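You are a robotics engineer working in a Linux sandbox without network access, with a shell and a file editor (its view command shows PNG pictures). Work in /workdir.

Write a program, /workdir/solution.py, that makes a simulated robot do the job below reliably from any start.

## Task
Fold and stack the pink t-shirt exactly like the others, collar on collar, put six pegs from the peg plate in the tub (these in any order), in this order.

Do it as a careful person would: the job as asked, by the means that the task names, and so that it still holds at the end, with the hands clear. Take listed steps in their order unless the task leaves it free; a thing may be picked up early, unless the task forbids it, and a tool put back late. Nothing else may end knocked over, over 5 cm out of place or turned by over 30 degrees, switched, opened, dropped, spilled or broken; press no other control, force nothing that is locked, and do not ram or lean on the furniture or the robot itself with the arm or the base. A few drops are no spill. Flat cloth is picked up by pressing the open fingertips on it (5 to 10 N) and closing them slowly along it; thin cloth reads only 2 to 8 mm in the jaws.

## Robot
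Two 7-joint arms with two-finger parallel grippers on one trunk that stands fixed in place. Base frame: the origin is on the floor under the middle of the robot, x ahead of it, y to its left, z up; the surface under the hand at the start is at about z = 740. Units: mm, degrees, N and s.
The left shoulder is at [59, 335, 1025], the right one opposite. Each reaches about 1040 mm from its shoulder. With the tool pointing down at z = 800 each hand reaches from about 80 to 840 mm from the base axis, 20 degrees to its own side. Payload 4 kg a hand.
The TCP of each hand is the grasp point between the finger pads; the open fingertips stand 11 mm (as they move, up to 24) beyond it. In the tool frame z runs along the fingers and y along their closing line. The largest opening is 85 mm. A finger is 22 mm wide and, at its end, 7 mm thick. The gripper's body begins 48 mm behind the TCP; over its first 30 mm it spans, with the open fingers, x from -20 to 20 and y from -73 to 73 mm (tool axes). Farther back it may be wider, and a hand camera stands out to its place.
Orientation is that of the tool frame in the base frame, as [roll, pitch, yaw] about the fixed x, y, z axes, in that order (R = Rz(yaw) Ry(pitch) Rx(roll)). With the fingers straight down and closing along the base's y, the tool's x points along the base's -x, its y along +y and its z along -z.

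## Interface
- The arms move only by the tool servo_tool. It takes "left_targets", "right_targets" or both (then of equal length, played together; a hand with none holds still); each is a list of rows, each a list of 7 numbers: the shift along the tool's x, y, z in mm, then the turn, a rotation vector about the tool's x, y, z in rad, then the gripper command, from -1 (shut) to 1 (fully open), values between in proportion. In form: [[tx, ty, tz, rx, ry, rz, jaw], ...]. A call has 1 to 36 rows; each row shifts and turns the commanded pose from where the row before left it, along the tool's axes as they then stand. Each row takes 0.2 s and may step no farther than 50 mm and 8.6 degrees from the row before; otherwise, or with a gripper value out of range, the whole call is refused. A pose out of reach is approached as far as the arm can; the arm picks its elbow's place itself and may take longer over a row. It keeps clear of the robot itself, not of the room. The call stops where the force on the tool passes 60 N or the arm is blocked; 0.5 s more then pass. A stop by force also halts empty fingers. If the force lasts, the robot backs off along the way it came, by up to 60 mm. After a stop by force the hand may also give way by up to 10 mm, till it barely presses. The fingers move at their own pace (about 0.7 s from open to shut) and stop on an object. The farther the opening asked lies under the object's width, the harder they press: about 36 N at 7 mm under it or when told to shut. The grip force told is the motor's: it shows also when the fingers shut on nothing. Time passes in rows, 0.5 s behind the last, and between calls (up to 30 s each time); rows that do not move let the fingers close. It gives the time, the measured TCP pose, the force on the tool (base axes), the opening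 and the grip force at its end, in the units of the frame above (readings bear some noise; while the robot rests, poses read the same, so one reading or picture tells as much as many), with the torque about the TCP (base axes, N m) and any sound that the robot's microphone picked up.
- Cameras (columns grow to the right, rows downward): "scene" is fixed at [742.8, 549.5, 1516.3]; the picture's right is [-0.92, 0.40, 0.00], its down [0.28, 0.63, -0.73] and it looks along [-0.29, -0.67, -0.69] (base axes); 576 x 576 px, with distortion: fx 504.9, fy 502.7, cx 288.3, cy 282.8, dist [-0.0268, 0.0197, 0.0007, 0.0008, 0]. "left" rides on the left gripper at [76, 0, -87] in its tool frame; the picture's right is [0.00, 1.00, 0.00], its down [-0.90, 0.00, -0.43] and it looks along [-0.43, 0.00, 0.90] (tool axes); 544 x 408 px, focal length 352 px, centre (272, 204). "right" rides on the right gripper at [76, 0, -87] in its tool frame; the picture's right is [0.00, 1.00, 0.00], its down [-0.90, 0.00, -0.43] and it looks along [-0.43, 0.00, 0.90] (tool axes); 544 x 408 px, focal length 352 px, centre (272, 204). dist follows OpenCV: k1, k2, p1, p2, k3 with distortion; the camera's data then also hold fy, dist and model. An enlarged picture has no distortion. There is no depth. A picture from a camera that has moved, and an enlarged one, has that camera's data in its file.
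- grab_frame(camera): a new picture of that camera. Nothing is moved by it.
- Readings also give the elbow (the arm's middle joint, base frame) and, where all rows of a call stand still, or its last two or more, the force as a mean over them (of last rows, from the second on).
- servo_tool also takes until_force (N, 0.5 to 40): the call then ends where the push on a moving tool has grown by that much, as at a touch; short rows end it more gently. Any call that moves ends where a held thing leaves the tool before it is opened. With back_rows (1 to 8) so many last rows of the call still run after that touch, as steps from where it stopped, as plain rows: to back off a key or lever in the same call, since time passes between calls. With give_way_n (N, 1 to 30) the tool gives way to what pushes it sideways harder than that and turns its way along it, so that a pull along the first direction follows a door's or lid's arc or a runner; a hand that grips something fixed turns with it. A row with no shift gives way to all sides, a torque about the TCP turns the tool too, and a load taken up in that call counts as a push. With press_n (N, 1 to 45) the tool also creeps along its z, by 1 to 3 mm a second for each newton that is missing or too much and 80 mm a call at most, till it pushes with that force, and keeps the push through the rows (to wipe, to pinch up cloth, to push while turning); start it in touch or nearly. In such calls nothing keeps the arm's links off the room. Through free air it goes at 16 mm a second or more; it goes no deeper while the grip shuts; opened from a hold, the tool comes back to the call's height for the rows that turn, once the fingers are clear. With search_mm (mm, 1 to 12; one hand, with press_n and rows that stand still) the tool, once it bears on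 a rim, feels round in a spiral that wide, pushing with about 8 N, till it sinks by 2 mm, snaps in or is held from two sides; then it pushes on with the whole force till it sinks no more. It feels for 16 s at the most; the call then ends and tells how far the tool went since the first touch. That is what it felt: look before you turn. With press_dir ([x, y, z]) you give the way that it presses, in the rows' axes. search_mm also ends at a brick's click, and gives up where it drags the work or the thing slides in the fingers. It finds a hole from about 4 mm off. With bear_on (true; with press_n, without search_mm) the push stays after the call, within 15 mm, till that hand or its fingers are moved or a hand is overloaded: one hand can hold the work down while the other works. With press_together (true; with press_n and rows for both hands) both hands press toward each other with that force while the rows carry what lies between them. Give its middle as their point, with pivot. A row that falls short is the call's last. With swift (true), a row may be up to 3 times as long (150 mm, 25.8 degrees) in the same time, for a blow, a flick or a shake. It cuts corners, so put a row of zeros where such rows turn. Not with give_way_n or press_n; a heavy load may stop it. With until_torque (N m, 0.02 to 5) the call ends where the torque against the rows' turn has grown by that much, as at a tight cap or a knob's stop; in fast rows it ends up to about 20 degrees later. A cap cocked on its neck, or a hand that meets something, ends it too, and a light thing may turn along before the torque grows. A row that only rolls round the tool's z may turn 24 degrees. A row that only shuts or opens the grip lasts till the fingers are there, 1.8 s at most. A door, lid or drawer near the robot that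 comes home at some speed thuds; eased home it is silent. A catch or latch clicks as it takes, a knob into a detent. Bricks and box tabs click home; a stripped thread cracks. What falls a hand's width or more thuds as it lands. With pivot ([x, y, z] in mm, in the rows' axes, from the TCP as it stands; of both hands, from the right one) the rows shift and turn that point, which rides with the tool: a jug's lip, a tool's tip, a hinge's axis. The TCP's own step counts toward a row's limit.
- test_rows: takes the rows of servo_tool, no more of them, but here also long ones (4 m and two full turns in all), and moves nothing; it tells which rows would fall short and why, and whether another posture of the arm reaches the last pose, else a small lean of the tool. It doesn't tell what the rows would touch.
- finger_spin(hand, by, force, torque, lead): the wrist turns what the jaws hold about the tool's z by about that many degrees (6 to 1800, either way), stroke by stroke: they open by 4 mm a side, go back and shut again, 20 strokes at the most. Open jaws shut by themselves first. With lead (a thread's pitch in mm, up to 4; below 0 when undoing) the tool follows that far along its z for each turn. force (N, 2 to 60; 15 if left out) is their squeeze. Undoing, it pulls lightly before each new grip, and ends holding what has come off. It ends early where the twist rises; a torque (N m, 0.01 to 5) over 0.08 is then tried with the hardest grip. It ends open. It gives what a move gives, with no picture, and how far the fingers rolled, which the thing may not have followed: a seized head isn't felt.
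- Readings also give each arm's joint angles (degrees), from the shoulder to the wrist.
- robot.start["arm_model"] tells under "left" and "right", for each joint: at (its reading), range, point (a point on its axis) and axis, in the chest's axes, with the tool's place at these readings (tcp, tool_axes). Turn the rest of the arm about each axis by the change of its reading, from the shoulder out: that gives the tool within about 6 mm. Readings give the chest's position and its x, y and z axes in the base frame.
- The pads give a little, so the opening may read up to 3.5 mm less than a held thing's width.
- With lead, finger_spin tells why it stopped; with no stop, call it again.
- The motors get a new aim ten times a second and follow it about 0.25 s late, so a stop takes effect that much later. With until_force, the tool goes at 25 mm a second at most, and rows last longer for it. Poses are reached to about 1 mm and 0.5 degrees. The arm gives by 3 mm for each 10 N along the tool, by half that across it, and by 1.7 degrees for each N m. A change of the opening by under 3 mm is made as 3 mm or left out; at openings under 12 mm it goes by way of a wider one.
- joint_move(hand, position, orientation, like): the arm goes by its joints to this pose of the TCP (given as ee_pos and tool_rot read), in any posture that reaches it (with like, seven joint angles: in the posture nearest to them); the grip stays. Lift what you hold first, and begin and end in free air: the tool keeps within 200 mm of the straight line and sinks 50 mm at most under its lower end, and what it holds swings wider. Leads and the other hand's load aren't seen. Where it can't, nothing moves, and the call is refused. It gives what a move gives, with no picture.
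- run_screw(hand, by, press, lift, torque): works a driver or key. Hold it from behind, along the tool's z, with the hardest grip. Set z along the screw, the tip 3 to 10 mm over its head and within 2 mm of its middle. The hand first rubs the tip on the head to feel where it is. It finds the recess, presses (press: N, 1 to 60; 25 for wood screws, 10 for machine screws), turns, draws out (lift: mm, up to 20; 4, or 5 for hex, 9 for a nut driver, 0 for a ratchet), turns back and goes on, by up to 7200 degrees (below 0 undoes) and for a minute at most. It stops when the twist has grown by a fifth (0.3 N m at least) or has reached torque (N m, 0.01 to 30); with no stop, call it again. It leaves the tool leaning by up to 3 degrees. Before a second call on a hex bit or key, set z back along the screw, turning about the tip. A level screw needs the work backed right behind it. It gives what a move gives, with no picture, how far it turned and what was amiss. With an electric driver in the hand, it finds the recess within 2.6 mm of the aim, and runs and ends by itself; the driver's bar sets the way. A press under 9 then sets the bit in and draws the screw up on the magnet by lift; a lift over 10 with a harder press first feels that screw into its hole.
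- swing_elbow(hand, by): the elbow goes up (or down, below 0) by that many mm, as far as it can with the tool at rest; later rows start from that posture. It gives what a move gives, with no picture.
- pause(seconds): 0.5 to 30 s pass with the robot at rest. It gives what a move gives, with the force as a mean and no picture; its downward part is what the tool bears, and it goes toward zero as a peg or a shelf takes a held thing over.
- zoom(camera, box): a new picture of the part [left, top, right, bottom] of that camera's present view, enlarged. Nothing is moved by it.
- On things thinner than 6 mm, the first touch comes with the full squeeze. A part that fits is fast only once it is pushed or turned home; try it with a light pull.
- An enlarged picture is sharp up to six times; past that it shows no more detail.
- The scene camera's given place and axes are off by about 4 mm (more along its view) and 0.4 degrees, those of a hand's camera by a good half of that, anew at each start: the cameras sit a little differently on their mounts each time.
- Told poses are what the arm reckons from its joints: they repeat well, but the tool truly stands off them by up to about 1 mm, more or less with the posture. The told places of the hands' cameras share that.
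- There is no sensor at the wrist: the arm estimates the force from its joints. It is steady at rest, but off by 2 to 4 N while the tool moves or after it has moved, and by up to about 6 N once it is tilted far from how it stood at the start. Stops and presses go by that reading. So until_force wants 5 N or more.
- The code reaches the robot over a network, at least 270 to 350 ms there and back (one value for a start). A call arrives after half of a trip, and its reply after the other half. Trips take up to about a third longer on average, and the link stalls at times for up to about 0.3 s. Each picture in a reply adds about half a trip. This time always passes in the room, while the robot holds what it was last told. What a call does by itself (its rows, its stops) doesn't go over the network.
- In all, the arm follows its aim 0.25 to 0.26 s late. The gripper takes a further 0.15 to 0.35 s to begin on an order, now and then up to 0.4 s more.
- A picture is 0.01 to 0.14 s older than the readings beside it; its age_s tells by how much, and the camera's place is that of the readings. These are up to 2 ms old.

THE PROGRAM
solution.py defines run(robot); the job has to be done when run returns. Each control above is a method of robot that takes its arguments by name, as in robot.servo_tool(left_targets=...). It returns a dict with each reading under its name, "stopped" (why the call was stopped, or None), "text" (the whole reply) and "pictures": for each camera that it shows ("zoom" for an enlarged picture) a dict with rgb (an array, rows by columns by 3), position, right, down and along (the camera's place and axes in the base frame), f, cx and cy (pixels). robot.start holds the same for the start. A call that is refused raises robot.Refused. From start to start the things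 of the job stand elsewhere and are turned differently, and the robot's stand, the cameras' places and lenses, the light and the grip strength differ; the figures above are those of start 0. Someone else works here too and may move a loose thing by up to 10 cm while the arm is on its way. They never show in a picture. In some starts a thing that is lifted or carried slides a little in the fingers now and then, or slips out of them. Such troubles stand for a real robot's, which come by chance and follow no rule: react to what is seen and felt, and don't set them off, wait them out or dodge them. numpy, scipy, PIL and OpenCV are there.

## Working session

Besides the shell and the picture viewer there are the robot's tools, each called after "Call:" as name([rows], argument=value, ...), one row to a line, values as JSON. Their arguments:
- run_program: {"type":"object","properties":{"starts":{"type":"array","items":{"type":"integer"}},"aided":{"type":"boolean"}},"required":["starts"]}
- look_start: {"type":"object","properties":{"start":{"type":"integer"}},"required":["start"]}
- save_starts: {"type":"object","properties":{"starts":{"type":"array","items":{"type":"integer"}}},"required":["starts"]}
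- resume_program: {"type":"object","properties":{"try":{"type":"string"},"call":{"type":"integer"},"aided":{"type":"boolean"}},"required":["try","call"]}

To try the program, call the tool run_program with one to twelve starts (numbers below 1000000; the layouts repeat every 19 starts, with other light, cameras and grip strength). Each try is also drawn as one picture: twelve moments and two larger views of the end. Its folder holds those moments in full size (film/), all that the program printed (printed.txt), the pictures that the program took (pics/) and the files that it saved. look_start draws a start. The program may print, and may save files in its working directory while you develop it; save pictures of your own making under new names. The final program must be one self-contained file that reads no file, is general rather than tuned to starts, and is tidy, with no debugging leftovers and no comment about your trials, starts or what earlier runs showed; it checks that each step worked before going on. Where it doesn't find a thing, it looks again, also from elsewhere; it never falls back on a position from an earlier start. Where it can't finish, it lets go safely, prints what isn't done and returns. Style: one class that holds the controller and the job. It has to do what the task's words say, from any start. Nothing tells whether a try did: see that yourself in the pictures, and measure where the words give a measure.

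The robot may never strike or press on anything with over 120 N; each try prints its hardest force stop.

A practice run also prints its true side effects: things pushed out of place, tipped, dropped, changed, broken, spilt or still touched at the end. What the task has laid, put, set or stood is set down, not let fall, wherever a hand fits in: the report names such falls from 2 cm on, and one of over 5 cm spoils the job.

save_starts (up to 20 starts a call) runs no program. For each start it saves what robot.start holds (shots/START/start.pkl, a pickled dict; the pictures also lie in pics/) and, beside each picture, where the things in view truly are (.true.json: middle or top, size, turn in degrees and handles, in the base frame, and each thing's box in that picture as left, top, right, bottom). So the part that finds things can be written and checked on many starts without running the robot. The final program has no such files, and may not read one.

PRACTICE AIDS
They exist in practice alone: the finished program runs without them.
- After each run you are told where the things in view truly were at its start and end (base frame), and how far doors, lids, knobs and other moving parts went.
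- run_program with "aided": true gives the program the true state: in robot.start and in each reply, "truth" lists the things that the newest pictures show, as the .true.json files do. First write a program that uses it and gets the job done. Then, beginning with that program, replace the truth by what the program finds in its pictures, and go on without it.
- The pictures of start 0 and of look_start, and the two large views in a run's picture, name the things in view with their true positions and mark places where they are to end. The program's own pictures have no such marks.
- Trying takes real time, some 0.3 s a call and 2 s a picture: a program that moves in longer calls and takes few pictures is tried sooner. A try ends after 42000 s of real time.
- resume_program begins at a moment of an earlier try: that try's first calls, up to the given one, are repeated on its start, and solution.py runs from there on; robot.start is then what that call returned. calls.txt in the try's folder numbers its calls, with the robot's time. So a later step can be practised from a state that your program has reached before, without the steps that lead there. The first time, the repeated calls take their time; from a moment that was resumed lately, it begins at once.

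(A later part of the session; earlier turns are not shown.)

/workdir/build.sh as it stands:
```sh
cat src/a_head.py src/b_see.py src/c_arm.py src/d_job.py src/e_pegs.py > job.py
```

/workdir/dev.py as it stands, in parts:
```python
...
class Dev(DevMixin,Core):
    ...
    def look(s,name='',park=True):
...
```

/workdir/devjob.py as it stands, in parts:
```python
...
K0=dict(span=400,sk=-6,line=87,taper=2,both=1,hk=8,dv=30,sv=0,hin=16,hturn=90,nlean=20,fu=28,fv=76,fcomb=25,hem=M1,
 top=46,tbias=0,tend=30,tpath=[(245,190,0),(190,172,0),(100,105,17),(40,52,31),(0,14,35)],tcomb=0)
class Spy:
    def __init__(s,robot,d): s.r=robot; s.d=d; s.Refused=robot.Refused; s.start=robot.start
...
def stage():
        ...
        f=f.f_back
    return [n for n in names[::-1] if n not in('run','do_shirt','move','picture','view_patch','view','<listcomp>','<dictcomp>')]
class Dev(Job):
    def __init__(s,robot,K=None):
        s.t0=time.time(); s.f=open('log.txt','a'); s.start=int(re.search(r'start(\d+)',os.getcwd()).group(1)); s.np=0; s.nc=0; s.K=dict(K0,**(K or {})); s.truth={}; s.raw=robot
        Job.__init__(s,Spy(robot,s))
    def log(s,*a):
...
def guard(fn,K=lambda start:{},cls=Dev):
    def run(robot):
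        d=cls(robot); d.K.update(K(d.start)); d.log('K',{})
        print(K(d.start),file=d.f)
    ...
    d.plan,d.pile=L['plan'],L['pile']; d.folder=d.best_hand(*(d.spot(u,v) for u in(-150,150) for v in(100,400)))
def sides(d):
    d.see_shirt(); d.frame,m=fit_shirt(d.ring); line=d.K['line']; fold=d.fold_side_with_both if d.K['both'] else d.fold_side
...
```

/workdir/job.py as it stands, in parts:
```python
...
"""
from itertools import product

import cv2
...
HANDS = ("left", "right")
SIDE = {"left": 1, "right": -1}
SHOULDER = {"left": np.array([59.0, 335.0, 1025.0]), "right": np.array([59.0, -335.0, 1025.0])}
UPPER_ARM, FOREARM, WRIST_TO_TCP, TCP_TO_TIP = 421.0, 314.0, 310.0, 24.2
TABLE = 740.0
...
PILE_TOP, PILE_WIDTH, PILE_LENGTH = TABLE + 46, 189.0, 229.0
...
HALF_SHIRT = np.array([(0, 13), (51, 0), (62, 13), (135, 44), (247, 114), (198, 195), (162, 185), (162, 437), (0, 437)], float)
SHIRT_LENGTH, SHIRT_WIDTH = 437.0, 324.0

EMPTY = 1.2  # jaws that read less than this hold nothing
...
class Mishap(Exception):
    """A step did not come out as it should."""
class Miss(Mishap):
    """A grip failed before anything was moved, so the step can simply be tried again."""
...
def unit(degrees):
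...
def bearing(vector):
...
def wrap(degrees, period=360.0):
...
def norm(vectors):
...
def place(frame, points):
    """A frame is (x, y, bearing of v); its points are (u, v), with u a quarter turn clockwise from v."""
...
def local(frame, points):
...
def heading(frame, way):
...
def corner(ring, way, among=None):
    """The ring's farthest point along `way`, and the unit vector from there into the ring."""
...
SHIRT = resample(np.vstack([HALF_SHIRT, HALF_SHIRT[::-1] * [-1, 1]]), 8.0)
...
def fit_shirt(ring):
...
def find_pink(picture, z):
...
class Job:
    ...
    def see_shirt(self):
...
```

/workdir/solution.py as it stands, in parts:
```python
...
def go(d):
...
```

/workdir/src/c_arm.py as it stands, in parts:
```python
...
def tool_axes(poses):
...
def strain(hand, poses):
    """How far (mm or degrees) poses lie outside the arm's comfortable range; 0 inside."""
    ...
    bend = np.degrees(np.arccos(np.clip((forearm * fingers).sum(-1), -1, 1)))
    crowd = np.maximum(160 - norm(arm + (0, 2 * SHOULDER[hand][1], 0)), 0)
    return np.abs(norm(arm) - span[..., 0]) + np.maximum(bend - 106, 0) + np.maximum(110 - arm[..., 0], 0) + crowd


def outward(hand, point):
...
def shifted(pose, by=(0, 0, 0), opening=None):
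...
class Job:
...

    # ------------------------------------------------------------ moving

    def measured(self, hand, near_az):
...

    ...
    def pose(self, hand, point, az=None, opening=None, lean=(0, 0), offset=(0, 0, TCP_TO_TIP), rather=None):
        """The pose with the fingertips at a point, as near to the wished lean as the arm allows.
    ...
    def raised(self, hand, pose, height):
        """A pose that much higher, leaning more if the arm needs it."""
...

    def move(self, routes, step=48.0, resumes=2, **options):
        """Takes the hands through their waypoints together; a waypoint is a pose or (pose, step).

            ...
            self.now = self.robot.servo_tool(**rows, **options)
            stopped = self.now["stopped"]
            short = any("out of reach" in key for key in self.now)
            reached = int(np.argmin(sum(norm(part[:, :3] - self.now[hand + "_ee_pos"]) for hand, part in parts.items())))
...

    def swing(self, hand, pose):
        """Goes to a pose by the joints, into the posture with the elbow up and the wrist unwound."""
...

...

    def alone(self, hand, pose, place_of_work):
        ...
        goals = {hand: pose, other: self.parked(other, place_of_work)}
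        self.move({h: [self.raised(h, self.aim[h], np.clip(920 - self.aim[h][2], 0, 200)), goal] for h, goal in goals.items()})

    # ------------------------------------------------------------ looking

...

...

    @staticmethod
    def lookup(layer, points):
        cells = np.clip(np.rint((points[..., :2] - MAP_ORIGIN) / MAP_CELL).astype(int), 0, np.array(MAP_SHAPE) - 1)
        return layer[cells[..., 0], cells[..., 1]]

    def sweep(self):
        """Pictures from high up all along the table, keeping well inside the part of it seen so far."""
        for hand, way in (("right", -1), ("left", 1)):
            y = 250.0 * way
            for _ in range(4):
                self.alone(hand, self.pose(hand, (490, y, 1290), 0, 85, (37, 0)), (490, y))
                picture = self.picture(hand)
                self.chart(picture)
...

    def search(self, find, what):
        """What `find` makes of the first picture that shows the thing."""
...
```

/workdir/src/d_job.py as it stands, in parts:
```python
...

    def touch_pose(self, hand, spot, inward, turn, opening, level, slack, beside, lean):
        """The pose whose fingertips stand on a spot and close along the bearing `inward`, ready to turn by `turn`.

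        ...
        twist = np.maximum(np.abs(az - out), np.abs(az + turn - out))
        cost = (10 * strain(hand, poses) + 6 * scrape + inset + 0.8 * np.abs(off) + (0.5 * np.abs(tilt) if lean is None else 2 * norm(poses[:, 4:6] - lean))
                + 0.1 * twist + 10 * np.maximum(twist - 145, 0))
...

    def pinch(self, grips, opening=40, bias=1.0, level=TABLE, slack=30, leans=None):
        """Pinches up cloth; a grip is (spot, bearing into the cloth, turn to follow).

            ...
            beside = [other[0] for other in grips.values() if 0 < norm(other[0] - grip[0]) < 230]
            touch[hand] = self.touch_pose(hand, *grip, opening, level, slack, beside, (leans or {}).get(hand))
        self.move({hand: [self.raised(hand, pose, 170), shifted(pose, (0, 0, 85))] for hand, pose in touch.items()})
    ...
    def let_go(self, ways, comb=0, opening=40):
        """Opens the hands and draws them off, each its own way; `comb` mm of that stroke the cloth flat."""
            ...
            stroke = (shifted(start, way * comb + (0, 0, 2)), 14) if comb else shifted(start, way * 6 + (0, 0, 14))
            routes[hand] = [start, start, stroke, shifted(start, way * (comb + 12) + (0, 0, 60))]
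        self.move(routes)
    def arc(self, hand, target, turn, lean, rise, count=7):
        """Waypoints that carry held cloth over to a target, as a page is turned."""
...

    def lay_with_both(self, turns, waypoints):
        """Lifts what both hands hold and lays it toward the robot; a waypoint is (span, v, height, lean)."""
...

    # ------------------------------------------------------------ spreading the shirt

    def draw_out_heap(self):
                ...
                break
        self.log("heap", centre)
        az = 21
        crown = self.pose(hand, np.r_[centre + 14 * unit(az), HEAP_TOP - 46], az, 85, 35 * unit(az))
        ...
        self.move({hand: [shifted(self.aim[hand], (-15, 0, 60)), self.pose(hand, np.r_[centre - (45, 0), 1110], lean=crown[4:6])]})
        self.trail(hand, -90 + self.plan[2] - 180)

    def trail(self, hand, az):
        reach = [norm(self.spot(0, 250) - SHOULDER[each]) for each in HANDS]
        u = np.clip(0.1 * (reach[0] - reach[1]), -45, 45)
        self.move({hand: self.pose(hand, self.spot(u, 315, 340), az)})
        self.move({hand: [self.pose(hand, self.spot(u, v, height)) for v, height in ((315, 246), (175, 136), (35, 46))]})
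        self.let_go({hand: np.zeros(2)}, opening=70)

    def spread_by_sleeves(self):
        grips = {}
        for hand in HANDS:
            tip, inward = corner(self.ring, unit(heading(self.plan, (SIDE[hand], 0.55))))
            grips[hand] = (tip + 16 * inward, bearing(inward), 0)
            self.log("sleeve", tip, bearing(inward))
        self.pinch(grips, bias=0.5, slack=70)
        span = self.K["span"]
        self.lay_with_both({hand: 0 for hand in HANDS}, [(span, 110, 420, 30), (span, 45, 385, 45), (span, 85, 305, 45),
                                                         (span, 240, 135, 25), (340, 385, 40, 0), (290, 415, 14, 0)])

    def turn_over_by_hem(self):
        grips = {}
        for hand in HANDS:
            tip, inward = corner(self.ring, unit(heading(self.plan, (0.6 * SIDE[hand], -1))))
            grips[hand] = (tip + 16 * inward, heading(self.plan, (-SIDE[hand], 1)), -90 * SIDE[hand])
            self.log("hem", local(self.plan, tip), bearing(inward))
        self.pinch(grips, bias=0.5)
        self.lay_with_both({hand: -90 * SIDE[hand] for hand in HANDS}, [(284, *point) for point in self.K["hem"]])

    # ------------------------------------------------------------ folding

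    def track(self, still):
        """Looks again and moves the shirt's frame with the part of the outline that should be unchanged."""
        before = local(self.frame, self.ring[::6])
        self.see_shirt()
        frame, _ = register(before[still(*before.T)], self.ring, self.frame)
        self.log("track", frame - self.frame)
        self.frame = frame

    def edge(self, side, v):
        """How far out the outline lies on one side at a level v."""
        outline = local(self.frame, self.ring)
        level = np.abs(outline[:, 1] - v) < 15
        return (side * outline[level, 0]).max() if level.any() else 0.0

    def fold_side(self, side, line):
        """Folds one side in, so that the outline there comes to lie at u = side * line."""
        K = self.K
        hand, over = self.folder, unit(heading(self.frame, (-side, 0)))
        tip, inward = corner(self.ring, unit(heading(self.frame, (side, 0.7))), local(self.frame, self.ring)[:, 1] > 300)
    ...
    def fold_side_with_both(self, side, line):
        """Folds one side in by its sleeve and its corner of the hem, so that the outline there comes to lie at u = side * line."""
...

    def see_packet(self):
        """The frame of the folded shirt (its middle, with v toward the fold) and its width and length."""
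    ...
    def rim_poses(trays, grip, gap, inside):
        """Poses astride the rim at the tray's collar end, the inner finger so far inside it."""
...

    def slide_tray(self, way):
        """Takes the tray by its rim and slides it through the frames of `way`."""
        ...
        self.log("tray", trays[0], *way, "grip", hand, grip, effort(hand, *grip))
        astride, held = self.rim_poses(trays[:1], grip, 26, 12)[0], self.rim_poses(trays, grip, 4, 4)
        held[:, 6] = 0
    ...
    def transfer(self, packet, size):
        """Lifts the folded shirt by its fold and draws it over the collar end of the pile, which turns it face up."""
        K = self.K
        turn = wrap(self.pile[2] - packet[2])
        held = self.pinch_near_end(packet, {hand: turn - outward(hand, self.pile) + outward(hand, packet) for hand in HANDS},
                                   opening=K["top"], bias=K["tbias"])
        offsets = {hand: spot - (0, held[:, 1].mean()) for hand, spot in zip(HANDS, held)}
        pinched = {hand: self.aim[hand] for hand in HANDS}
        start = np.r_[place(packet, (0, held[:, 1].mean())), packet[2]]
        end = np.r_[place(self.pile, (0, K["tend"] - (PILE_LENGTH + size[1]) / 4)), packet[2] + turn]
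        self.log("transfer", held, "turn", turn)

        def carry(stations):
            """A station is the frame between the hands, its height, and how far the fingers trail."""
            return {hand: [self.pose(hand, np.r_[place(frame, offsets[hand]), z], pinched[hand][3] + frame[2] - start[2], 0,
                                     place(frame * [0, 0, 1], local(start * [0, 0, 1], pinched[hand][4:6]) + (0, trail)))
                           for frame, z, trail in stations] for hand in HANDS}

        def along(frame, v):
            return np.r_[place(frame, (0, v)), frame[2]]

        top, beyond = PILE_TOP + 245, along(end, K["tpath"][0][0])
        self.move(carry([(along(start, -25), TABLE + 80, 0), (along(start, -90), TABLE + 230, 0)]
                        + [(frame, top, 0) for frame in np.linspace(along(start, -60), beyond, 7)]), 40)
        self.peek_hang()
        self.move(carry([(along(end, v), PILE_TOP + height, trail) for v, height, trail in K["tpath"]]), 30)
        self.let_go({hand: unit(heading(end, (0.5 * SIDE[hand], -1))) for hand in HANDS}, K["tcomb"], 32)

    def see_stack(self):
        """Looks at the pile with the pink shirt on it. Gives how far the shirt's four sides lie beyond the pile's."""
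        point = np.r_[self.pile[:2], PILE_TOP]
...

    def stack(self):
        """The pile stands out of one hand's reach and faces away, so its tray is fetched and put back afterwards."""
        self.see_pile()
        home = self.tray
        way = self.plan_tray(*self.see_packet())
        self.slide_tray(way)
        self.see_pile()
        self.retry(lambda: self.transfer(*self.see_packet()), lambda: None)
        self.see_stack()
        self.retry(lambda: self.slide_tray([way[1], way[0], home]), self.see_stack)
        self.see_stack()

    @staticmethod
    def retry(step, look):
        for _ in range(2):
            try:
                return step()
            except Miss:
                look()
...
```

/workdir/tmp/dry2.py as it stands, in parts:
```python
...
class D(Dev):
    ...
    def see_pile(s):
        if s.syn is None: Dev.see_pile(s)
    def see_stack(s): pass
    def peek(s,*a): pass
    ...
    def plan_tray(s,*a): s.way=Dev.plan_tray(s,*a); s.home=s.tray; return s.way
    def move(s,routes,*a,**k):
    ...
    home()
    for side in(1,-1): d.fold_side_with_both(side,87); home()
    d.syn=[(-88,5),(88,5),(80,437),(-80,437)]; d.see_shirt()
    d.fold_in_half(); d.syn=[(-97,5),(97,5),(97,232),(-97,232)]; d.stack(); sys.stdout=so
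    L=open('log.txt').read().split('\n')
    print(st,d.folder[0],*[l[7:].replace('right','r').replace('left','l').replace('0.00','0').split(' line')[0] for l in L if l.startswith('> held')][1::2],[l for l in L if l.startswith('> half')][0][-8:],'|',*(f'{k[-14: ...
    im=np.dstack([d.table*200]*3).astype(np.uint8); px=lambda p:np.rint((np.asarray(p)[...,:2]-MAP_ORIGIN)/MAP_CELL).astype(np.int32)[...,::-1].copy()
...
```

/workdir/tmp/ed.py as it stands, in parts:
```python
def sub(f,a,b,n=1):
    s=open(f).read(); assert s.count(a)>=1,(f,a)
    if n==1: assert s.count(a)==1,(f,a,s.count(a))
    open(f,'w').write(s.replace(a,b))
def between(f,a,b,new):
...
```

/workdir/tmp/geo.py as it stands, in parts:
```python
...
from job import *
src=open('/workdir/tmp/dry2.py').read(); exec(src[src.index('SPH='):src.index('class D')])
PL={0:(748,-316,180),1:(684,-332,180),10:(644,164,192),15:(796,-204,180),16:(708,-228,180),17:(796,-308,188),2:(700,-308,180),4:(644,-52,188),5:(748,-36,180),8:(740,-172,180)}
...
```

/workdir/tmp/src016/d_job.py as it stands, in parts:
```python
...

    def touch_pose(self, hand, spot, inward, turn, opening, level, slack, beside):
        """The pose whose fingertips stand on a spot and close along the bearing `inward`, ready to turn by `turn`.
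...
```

View /workdir/tmp/v.png

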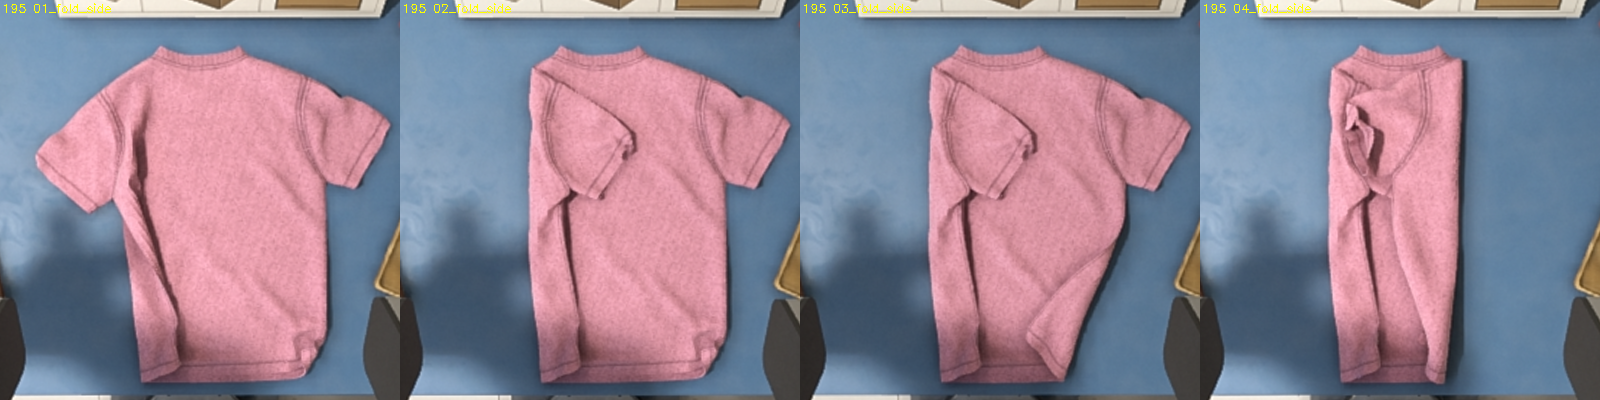

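```bash
cd /workdir && cat > tmp/crease.py <<'E'
import sys,glob,re,pickle; sys.path.insert(0,'/workdir')
from job import *
R=[]
for r in sorted(sum([glob.glob(f'runs/{x}_start*') for x in sys.argv[1:]],[])):
    L=open(r+'/log.txt').read().split('\n'); P={}
    for i,l in enumerate(L):
        if l.startswith('> sleeve tip'):
            n=[float(x) for x in re.findall(r'-?[\d.]+',l)]
            e=[x for x in L[i:] if x.startswith('> edges')][:1]; pics=[x.split()[2] for x in L[:i] if ' PIC ' in x]
            if not e: continue
            e=[float(x) for x in re.findall(r'-?[\d.]+',e[0])]; side=np.sign(n[0])
            d0=pickle.load(open(sorted(glob.glob(r+'/p*see_shirt.pkl'))[-1],'rb')); ring,_=find_pink(d0['pic'],746); fr,_=fit_shirt(ring); o=local(fr,ring); t0=(side*o[o[:,1]<260,0]).max()
            print(r[5:],int(side),'tip0 %.0f tip %.0f %.0f held %.0f %.0f'%(t0,abs(n[0]),n[1],abs(n[2]),n[3]),'err',*[int(x-n[4]) for x in e])
E
python3 tmp/crease.py 016 017 018
```

```text
016_start1 1 tip0 200 tip 200 150 held 169 155 err 0 2 1 28 46
016_start1 -1 tip0 234 tip 237 117 held 206 123 err -1 1 7 14 22
016_start10 1 tip0 215 tip 215 101 held 184 102 err 1 1 4 18 47
016_start10 -1 tip0 211 tip 214 120 held 183 126 err 6 7 15 26 40
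016_start15 1 tip0 220 tip 220 119 held 183 125 err 3 7 11 25 39
016_start15 -1 tip0 210 tip 215 133 held 184 139 err -1 -1 -1 17 54
016_start16 1 tip0 192 tip 188 146 held 157 152 err -1 -4 2 14 26
016_start16 -1 tip0 225 tip 226 113 held 195 119 err 2 6 8 11 15
016_start18 1 tip0 204 tip 203 112 held 173 118 err -1 1 2 39 59
016_start18 -1 tip0 219 tip 220 131 held 189 137 err -7 1 10 20 32
016_start4 1 tip0 215 tip 215 150 held 184 156 err 0 8 14 28 49
016_start4 -1 tip0 228 tip 231 124 held 200 130 err 2 6 13 19 29
017_start192 1 tip0 202 tip 202 103 held 171 109 err 3 6 14 18 0
017_start192 -1 tip0 241 tip 228 141 held 185 134 err -1 1 1 14 20
017_start193 1 tip0 245 tip 245 116 held 214 122 err -11 -7 -9 -3 -20
017_start193 -1 tip0 241 tip 237 130 held 208 129 err -1 3 5 9 46
017_start195 1 tip0 236 tip 237 114 held 205 111 err -1 1 1 5 -8
017_start195 -1 tip0 239 tip 235 130 held 206 128 err -7 -5 -7 4 -58
017_start199 1 tip0 200 tip 199 87 held 168 93 err -3 1 4 5 -9
017_start199 -1 tip0 234 tip 231 119 held 196 120 err 2 3 2 12 -13
017_start204 1 tip0 218 tip 219 113 held 177 120 err 0 4 9 12 -3
017_start204 -1 tip0 209 tip 201 118 held 171 118 err 8 11 17 22 19
017_start205 1 tip0 194 tip 194 80 held 162 81 err 2 5 8 10 -4
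017_start205 -1 tip0 240 tip 239 119 held 210 118 err -1 -1 0 11 -6
018_start195 1 tip0 236 tip 217 147 held 185 145 err 11 10 11 11 -1
018_start195 -1 tip0 240 tip 242 108 held 211 114 err -8 -9 -12 -13 -24
```

```bash
cd /workdir && cp -r src tmp/src017 && python3 - <<'E'
exec(open('/workdir/tmp/ed.py').read())
sub(A,'from itertools import product\n','import re\nfrom itertools import product\n')
sub(A,'''SHIRT_LENGTH, SHIRT_WIDTH = 437.0, 324.0
''','''SHIRT_LENGTH, SHIRT_WIDTH, SLEEVE_TIP = 437.0, 324.0, (240.0, 110.0)
CREASE = 86.0  # how far from the shirt's middle its sides are folded in
HEM_SLACK = 10.0
HEM_STOP = 74.0  # how far short of the collar's edge the hands lay the hem
HEM_COMB = 0
STACK_END = 30

# Ways of two hands that lay hanging cloth: v, height, and how far the fingers lean toward the cloth.
SLEEVE_LAY = [(110, 420, 30), (45, 385, 45), (85, 305, 45), (240, 135, 25), (385, 40, 0), (415, 14, 0)]
HEM_LAY = [(-15, 470, 30), (-15, 428, 45), (15, 408, 45), (28, 355, 45), (196, 156, 25), (378, 36, 0), (416, 8, 0)]
STACK_LAY = [(245, 190, 0), (190, 172, 0), (100, 105, 17), (40, 52, 31), (0, 14, 35)]
''')
sub(C,''' + crowd
''','\n'); sub(C,'''    crowd = np.maximum(160 - norm(arm + (0, 2 * SHOULDER[hand][1], 0)), 0)
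''','')
sub(C,'def move(self, routes, step=48.0, resumes=2, **options):','def move(self, routes, step=48.0, resumes=8, **options):')
between(C,'            stopped = self.now["stopped"]\n','    def swing','''            stopped = self.now["stopped"] or ""
            cut = re.search(r"row (\\d+)", stopped + "".join(str(text) for key, text in self.now.items() if "out of reach" in key))
            done = min(first + (int(cut[1]) if cut else 36), count)
            for hand, path in paths.items():
                self.aim[hand] = path[done].copy()
                if stopped or cut:
                    self.aim[hand][:6] = self.measured(hand, path[done][3])[:6]
            if any(self.now[hand + "_opening"] < EMPTY for hand in self.holding):
                raise Mishap("it slipped out of the fingers")
            if not (stopped or cut):
                continue
            unloaded = max(norm(self.now[hand + "_contact_force"]) for hand in paths) < 8
            if stopped and "held thing" not in stopped and not (unloaded and "blocked;" in stopped):
                if "until_force" in options:
                    return False
                raise Mishap("the arm met something")
            if not resumes or not stopped and any(norm(self.aim[hand][:3] - path[done][:3]) > 30 for hand, path in paths.items()):
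                raise Mishap("a place was out of reach")
            return self.move({hand: path[done + (not stopped):] for hand, path in paths.items()}, step, resumes - 1, **options)
        return True

''')
between(C,'''        self.move({h: [self.raised(h, self.aim[h], np.clip''','''    # ------------------------------------------------------------ looking''','''        self.move({each: self.raised(each, self.aim[each], np.clip(920 - self.aim[each][2], 0, 200)) for each in HANDS})
        try:
            self.move(goals)
        except Mishap:
            for each in (other, hand):
                self.swing(each, goals[each])
                self.aim[each][6] = goals[each][6]

''')
# ---- cloth handling
sub(D,', slack, beside, lean):',', slack, beside):')
sub(D,'(0.5 * np.abs(tilt) if lean is None else 2 * norm(poses[:, 4:6] - lean))','0.5 * np.abs(tilt)')
sub(D,', leans=None):','):')
sub(D,', (leans or {}).get(hand))',')')
sub(D,'''shifted(start, way * (comb + 12) + (0, 0, 60))]''','''self.raised(hand, shifted(start, way * (comb + 12)), 60)]''')
between(D,'    def lay_with_both','    # ------------------------------------------------------------ spreading','''    def lay_with_both(self, turns, way, spans, comb=0):
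        """Lifts what both hands hold, spreads it as far as it gives, and lays it down toward the robot."""
        ahead = -unit(self.plan[2])
        azimuths = {hand: self.aim[hand][3] + turns[hand] for hand in HANDS}

        def poses(span, v, height, lean):
            return {hand: self.pose(hand, self.spot(SIDE[hand] * span / 2, v, height), azimuths[hand], 0, lean * ahead) for hand in HANDS}

        def apart():
            return norm(self.tip("left") - self.tip("right"))

        widest = spans[0]
        self.move({hand: [shifted(self.aim[hand], (0, 0, 60)), pose] for hand, pose in poses(min(apart(), widest), *way[0]).items()})
        if not self.move(poses(widest, *way[0]), 10, until_force=8):
            widest = apart() - 15
        self.log("spread", widest, self.now["left_contact_force"], self.now["right_contact_force"])
        stations = [poses(min(span, widest), *point) for span, point in zip(spans, way)]
        self.move({hand: [station[hand] for station in stations] for hand in HANDS}, 45)
        self.let_go({hand: unit(heading(self.plan, (SIDE[hand], 1))) for hand in HANDS}, comb)

''')
sub(D,'''        self.log("heap", centre)
''','')
between(D,'        self.trail(hand, -90','    # ------------------------------------------------------------ folding','''        reach = [norm(self.spot(0, 250) - SHOULDER[each]) for each in HANDS]
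        u = np.clip(0.1 * (reach[0] - reach[1]), -45, 45)
        self.move({hand: self.pose(hand, self.spot(u, 315, 340), self.plan[2] - 270)})
        self.move({hand: [self.pose(hand, self.spot(u, v, height)) for v, height in ((315, 246), (175, 136), (35, 46))]})
        self.let_go({hand: np.zeros(2)}, opening=70)

    def corners(self, across, down):
        """For each hand, the outline's corner that lies farthest to its side and along v in this proportion."""
        return {hand: corner(self.ring, unit(heading(self.plan, (SIDE[hand] * across, down)))) for hand in HANDS}

    def spread_by_sleeves(self, down):
        """Hangs the shirt from its sleeves and lays it with the hem at the far end."""
        grips = {hand: (tip + 16 * inward, bearing(inward), 0) for hand, (tip, inward) in self.corners(1, down).items()}
        self.pinch(grips, bias=0.5, slack=70)
        self.lay_with_both(dict.fromkeys(HANDS, 0), SLEEVE_LAY, [400, 400, 400, 400, 340, 290])

    def turn_over_by_hem(self):
        turns = {hand: -90 * SIDE[hand] for hand in HANDS}
        self.pinch({hand: (tip + 16 * inward, heading(self.plan, (-SIDE[hand], 1)), turns[hand])
                    for hand, (tip, inward) in self.corners(0.6, -1).items()}, bias=0.5)
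        self.lay_with_both(turns, HEM_LAY, [SHIRT_WIDTH - 40] * len(HEM_LAY), HEM_COMB)

    def flatten(self):
        """Lays the shirt out again and again till it lies flat on its front, collar at the far end."""
        self.retry(self.draw_out_heap, self.views.clear)
        down = 0.55
        for worst in (11, 13, 16, 24):
            self.see_shirt()
            self.retry(lambda: self.spread_by_sleeves(down), self.see_shirt)
            self.see_shirt()
            (left, _), (right, _) = self.corners(0.6, -1).values()
            self.log("hem width", norm(left - right))
            down = 0.55
            if norm(left - right) > SHIRT_WIDTH - 30:
                self.retry(self.turn_over_by_hem, self.see_shirt)
                self.see_shirt()
                self.frame, misfit = fit_shirt(self.ring)
                body, collar = np.abs(SHIRT[:, 0]) < SHIRT_WIDTH / 2 + 1, SHIRT[:, 1] < 20
                self.log("fit", self.frame - self.plan, misfit.mean(), misfit[body].mean(), misfit[collar].mean())
                if max(misfit[body].mean(), misfit[collar].mean()) < worst and abs(wrap(self.frame[2] - self.plan[2])) < 20:
                    return
                down = -0.2
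        raise Mishap("the shirt would not lie flat")

''')
between(D,'    def fold_side(self','    def see_packet','''    def side_corner(self, side, down, among):
        return corner(self.ring, unit(heading(self.frame, (side, down))), among(local(self.frame, self.ring)[:, 1]))

    def carry_over(self, side, target, height, turn, lean):
        """Turns the held part of one side over onto the shirt's back and lets go."""
        hand, over = self.folder, unit(heading(self.frame, (-side, 0)))
        self.move({hand: self.arc(hand, np.r_[place(self.frame, target), TABLE + height], turn, -lean * over, 0.36)}, 35)
        self.let_go({hand: over}, 0, 28)
        self.track(lambda u, v: side * u < 55)
        self.log("edges", [self.edge(side, v) for v in (60, 130, 200, 300, 400)])

    def fold_hem_corner(self, side, crease):
        tip, inward = self.side_corner(side, 0.7, lambda v: v > 300)
        self.pinch({self.folder: (tip + 16 * inward, bearing(inward), -70 * side)})
        u, v = local(self.frame, self.tip(self.folder)[:2])
        self.log("hem tip", local(self.frame, tip), bearing(inward), "held", u, v)
        self.carry_over(side, (side * (2 * crease + HEM_SLACK) - u, v - 5), 16, -70 * side, 35)
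        if self.edge(side, 420) > crease + 40:
            raise Miss("a corner of the hem did not stay folded")

    def fold_sleeve(self, side, crease, reach):
        """`reach` tells how far out the sleeve's tip would lie if it were smoothed."""
        tip, _ = self.side_corner(side, -0.15, lambda v: v < 260)
        spot = place(self.frame, local(self.frame, tip) + (-13 * side, 4))
        self.pinch({self.folder: (spot, heading(self.frame, (-side, 0.1)), 0)}, slack=60)
        inset = side * (local(self.frame, tip) - local(self.frame, self.tip(self.folder)[:2]))[0]
        self.log("sleeve tip", local(self.frame, tip), "held", *local(self.frame, self.tip(self.folder)[:2]), "line", crease)
        self.carry_over(side, (side * (2 * crease - reach + inset), SLEEVE_TIP[1]), 18 if side > 0 else 26, 0, 45)
        if max(self.edge(side, v) for v in range(60, 260, 25)) > crease + 45:
            raise Miss("a sleeve did not stay folded")

    def fold_sides(self):
        """Folds each side in, the hem first. The second crease makes up half of what the first is off."""
        crease = CREASE
        for side in (1, -1):
            reach = 0.3 * SLEEVE_TIP[0] + 0.7 * max(self.edge(side, v) for v in range(60, 200, 25))
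            self.retry(lambda: self.fold_hem_corner(side, crease), self.see_shirt)
            self.retry(lambda: self.fold_sleeve(side, crease, reach), self.see_shirt)
            crease += np.clip(0.5 * (crease + 2 - np.mean([self.edge(side, v) for v in (80, 150, 220)])), -8, 8)

    def pinch_near_end(self, frame, turns, **options):
        """Takes the end of the shirt that a frame's v points to by its two corners. Gives the places held."""
        outline = local(frame, self.ring)
        end = outline[outline[:, 1] > outline[:, 1].max() - 45, 0]
        grips = {}
        for hand in HANDS:
            u = (end.max() + end.min()) / 2 + SIDE[hand] * max(np.ptp(end) / 2 - 24, 57)
            v = outline[np.abs(outline[:, 0] - np.clip(u, end.min(), end.max())) < 12, 1].max()
            grips[hand] = (place(frame, (u, v - 16)), frame[2] + 180, turns[hand])
        self.pinch(grips, slack=10, **options)
        return np.array([local(frame, self.tip(hand)[:2]) for hand in HANDS])

    def fold_in_half(self):
        """Brings the hem up to the collar with both hands. Where a hand cannot reach so far, the hem is
        first lifted high enough to draw the whole shirt nearer."""
        up = -unit(self.frame[2])
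        held = self.pinch_near_end(self.frame, dict.fromkeys(HANDS, 0), bias=0.5)
        centre = (self.edge(1, 100) - self.edge(-1, 100)) / 2
        stops = held - (held[:, 0].mean() - centre, SHIRT_LENGTH - 28 - HEM_STOP)
        stops[:, 1] = HEM_STOP + np.clip(HEM_STOP - stops[:, 1], -10, 30)
        leans = {hand: self.aim[hand][4:6] + 25 * up for hand in HANDS}
        for draw in (0, 70, 100, 130, 160, 190):
            ends = {hand: np.r_[place(self.frame, stop + (0, draw)), TABLE + 24] for hand, stop in zip(HANDS, stops)}
            if all(norm(self.pose(hand, ends[hand], lean=leans[hand])[4:6]) < 64 for hand in HANDS):
                break
        self.log("half", held, stops, "draw", draw)
        if draw:
            self.move({hand: [self.pose(hand, self.tip(hand) + (0, 0, height), lean=self.aim[hand][4:6])
                              for height in (60, 72 + 1.13 * draw, 150)] for hand in HANDS}, 30)
        self.move({hand: self.arc(hand, ends[hand], 0, leans[hand], 0.2 if draw else 0.36, 8) for hand in HANDS}, 35)
        self.let_go(dict.fromkeys(HANDS, up), 25, 34)

''')
between(D,'    def slide_tray','        astride, held =','''    def tray_grip(self, way):
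        """The tray's frames along a way, and the hand and the grip that take it along with the least effort."""
        turns = way[0][2] - self.tray[2] - wrap(way[0][2] - self.tray[2], 360 if len(way) > 1 else 720)
        trays = [self.tray + [0, 0, turns]]
        for goal in way:
            change = goal - trays[-1]
            trays.extend(np.linspace(trays[-1], goal, 2 + int(max(norm(change[:2]) / 40, abs(change[2]) / 7)))[1:])
        trays = np.array(trays)

        def effort(hand, *grip):
            poses = self.rim_poses(trays, grip, 4, 4)
            twist = np.abs(poses[:, 3] - [outward(hand, pose) for pose in poses]).max()
            wall = np.maximum(self.wall + 75 - (poses[:, 1] - WRIST_TO_TCP * tool_axes(poses)[:, 1, 2]), 0)
            return 3 * (strain(hand, poses) + wall).max() + 0.5 * abs(grip[2]) + 2 * (grip[3] + 12) + 0.1 * twist + 5 * max(twist - 135, 0)

        grips = product(HANDS, (-78, 78), (-270, -90, 90, 270), range(-48, 49, 12), (-12, -4, 4))
        cost, hand, *grip = min((effort(*grip), *grip) for grip in grips)
        return cost, trays, hand, grip

    def move_tray(self, way, look):
        """Takes the tray through the frames of `way`: in one grip if a hand can, else in a new one for each leg."""
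        for legs in [way] if self.tray_grip(way)[0] < 70 else [[goal] for goal in way]:
            if norm(legs[-1] - self.tray) > 8:
                self.retry(lambda: self.slide_tray(legs), look)

    def slide_tray(self, way):
        """Takes the tray by its rim and slides it through the frames of `way`."""
        cost, trays, hand, grip = self.tray_grip(way)
        self.log("tray", trays[0], *way, "grip", hand, grip, cost)
''')
between(D,'''        K = self.K
        turn = wrap(self.pile''','    def see_stack','''        turn = wrap(self.pile[2] - packet[2])
        held = self.pinch_near_end(packet, {hand: turn - outward(hand, self.pile) + outward(hand, packet) for hand in HANDS},
                                   opening=46, bias=0)
        outline = local(packet, self.ring)
        shoulders = outline[outline[:, 1] < 0, 0]
        offsets = {hand: spot - ((shoulders.min() + shoulders.max()) / 4, held[:, 1].mean()) for hand, spot in zip(HANDS, held)}
        pinched = {hand: self.aim[hand] for hand in HANDS}
        start = np.r_[place(packet, (0, held[:, 1].mean())), packet[2]]
        end = np.r_[place(self.pile, (0, STACK_END + size[1] / 2 - held[:, 1].mean() - 22 - (PILE_LENGTH + size[1]) / 4)), packet[2] + turn]
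        self.log("transfer", held, "turn", turn)

        def carry(stations):
            """A station is the frame between the hands, its height, and how far the fingers trail."""
            return {hand: [self.pose(hand, np.r_[place(frame, offsets[hand]), z], pinched[hand][3] + frame[2] - start[2], 0,
                                     place(frame * [0, 0, 1], local(start * [0, 0, 1], pinched[hand][4:6]) + (0, trail)))
                           for frame, z, trail in stations] for hand in HANDS}

        def along(frame, v):
            return np.r_[place(frame, (0, v)), frame[2]]

        self.move(carry([(along(start, -25), TABLE + 80, 0), (along(start, -90), TABLE + 230, 0)]
                        + [(frame, PILE_TOP + 245, 0) for frame in np.linspace(along(start, -60), along(end, STACK_LAY[0][0]), 7)]), 40)
        self.move(carry([(along(end, v), PILE_TOP + height, trail) for v, height, trail in STACK_LAY]), 30)
        self.log("laid", {hand: self.aim[hand][3:6] for hand in HANDS})
        self.let_go({hand: unit(heading(end, (0.5 * SIDE[hand], -1))) for hand in HANDS}, 0, 32)

''')
between(D,'    def stack(self)',None,'''    def stack(self):
        """The pile stands out of one hand's reach and faces away, so its tray is fetched and put back afterwards."""
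        self.see_pile()
        home = self.tray
        way = self.plan_tray(*self.see_packet())
        self.move_tray(way, self.see_pile)
        self.see_pile()
        self.retry(lambda: self.transfer(*self.see_packet()), self.see_pile)
        self.see_stack()
        self.move_tray([way[1], way[0], home], self.see_stack)
        self.see_stack()

    def do_shirt(self):
        self.flatten()
        self.fold_sides()
        self.retry(self.fold_in_half, self.see_shirt)
        self.stack()
''')
sub(C,'''    # ------------------------------------------------------------ moving
''','''    @staticmethod
    def retry(step, look):
        """Does a step; after a miss, looks and tries again."""
        for _ in range(2):
            try:
                return step()
            except Miss:
                look()
        return step()

    # ------------------------------------------------------------ moving
''')
s=open('devjob.py').read(); i=s.index('M0=['); j=s.index('class Spy'); s=s[:i]+s[j:]
s=s.replace("s.K=dict(K0,**(K or {})); ","").replace("d.K.update(K(d.start)); d.log('K',{})","job.__dict__.update(K(d.start)); d.log('K',{})").replace("'view','<listcomp>'","'view','retry','<lambda>','flatten','fold_sides','<listcomp>'")
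s=s[:s.index('def sides')]; open('devjob.py','w').write(s)
s=open('tmp/dry2.py').read()
s=s.replace('for side in(1,-1): d.fold_side_with_both(side,87); home()','''for side in(1,-1):
        for fn in(lambda:d.fold_hem_corner(side,86),lambda:d.fold_sleeve(side,86,240)):
            try: fn()
            except Miss: pass
            home()''')
s=s.replace("*[l[7:].replace('right','r').replace('left','l').replace('0.00','0').split(' line')[0] for l in L if l.startswith('> held')][1::2],","d.plan,*[l[7:].split('grip')[-1].replace('0.00','0') for l in L if l.startswith(('> tray [','> laid'))],")
open('tmp/dry2.py','w').write(s)
E
sh build.sh && python3 tmp/dry2.py 0 1 4 6 10 11 13 15 17 18
```

```text
0 r [ 748. -316.  180.]  right [-78 90 0 -12] 57 {l[-88 -6 -55] r[-88 -31 11]}  right [-78 90 0 -12] 57 ] draw 0 | stack.alone:g50,s0,t143,l59 stack.slide_:g560,s0,t143,l12
1 r [ 684. -332.  180.]  right [-78 90 0 -12] 11 {l[-88 -6 -55] r[-88 -32 11]}  right [-78 90 0 -12] 11 ] draw 0 | fold_i:g14,s0,t104,l39 fold_i.let_go:g14,s0,t95,l39 stack.alone:g14,s0,t111,l60
4 r [644. -52. 188.]  right [-78 90 0 -12] 10 {l[-79 -20 -48] r[-79 -37 5]}  right [-78 90 0 -12] 10 ] draw 0 | fold_i.pinch:g75,s11,t66,l54
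6 r [ 828. -452.  188.]  right [-78 -90 36 4] 176  right [-78 90 -12 4] 111  right [-78 90 0 -12] 4 {l[-78 -11 -64] r[-78 -26 5]}  right [-78 90 0 -12] 4  right [-78 90 -12 4] 111  right [-78 -90 36 4] 176  draw 70 | fold_i.let_go:g78,s9,t67,l62 stack.slide_:g560,s44,t107,l44
10 l [668.  68. 172.]  right [78 -90 -12 -12] 16 {l[-88 -33 -55] r[102 -38 52]}  right [78 -90 -12 -12] 16 ] draw 0 |
11 r [ 740. -500.  196.]  right [-78 -90 0 -12] 3  right [-78 90 -12 4] 158  right [-78 90 0 -12] 3 {l[-78 -24 -54] r[-78 -38 9]}  right [-78 90 0 -12] 3  right [-78 90 -12 4] 158  right [-78 -90 0 -12] 3  draw 70 | stack.alone:g83,s0,t151,l60 stack.slide_:g560,s8,t151,l14
13 r [ 684. -284.  188.]  right [-78 90 0 -12] 13 {l[-89 -10 -55] r[-89 -31 15]}  right [-78 90 0 -12] 13 ] draw 0 |
15 r [ 788. -196.  180.]  right [-78 90 0 -12] 11 {l[-78 -12 -45] r[-78 -30 8]}  right [-78 90 0 -12] 11 ] draw 0 |
17 r [ 796. -300.  188.]  right [-78 90 0 -12] 38 {l[-98 9 -57] r[-98 -20 17]}  right [-78 90 0 -12] 38 ] draw 0 |
18 r [ 740. -268.  192.]  right [-78 90 0 -12] 12 {l[-88 -2 -47] r[-88 -32 11]}  right [-78 90 0 -12] 12 ] draw 0 |
```

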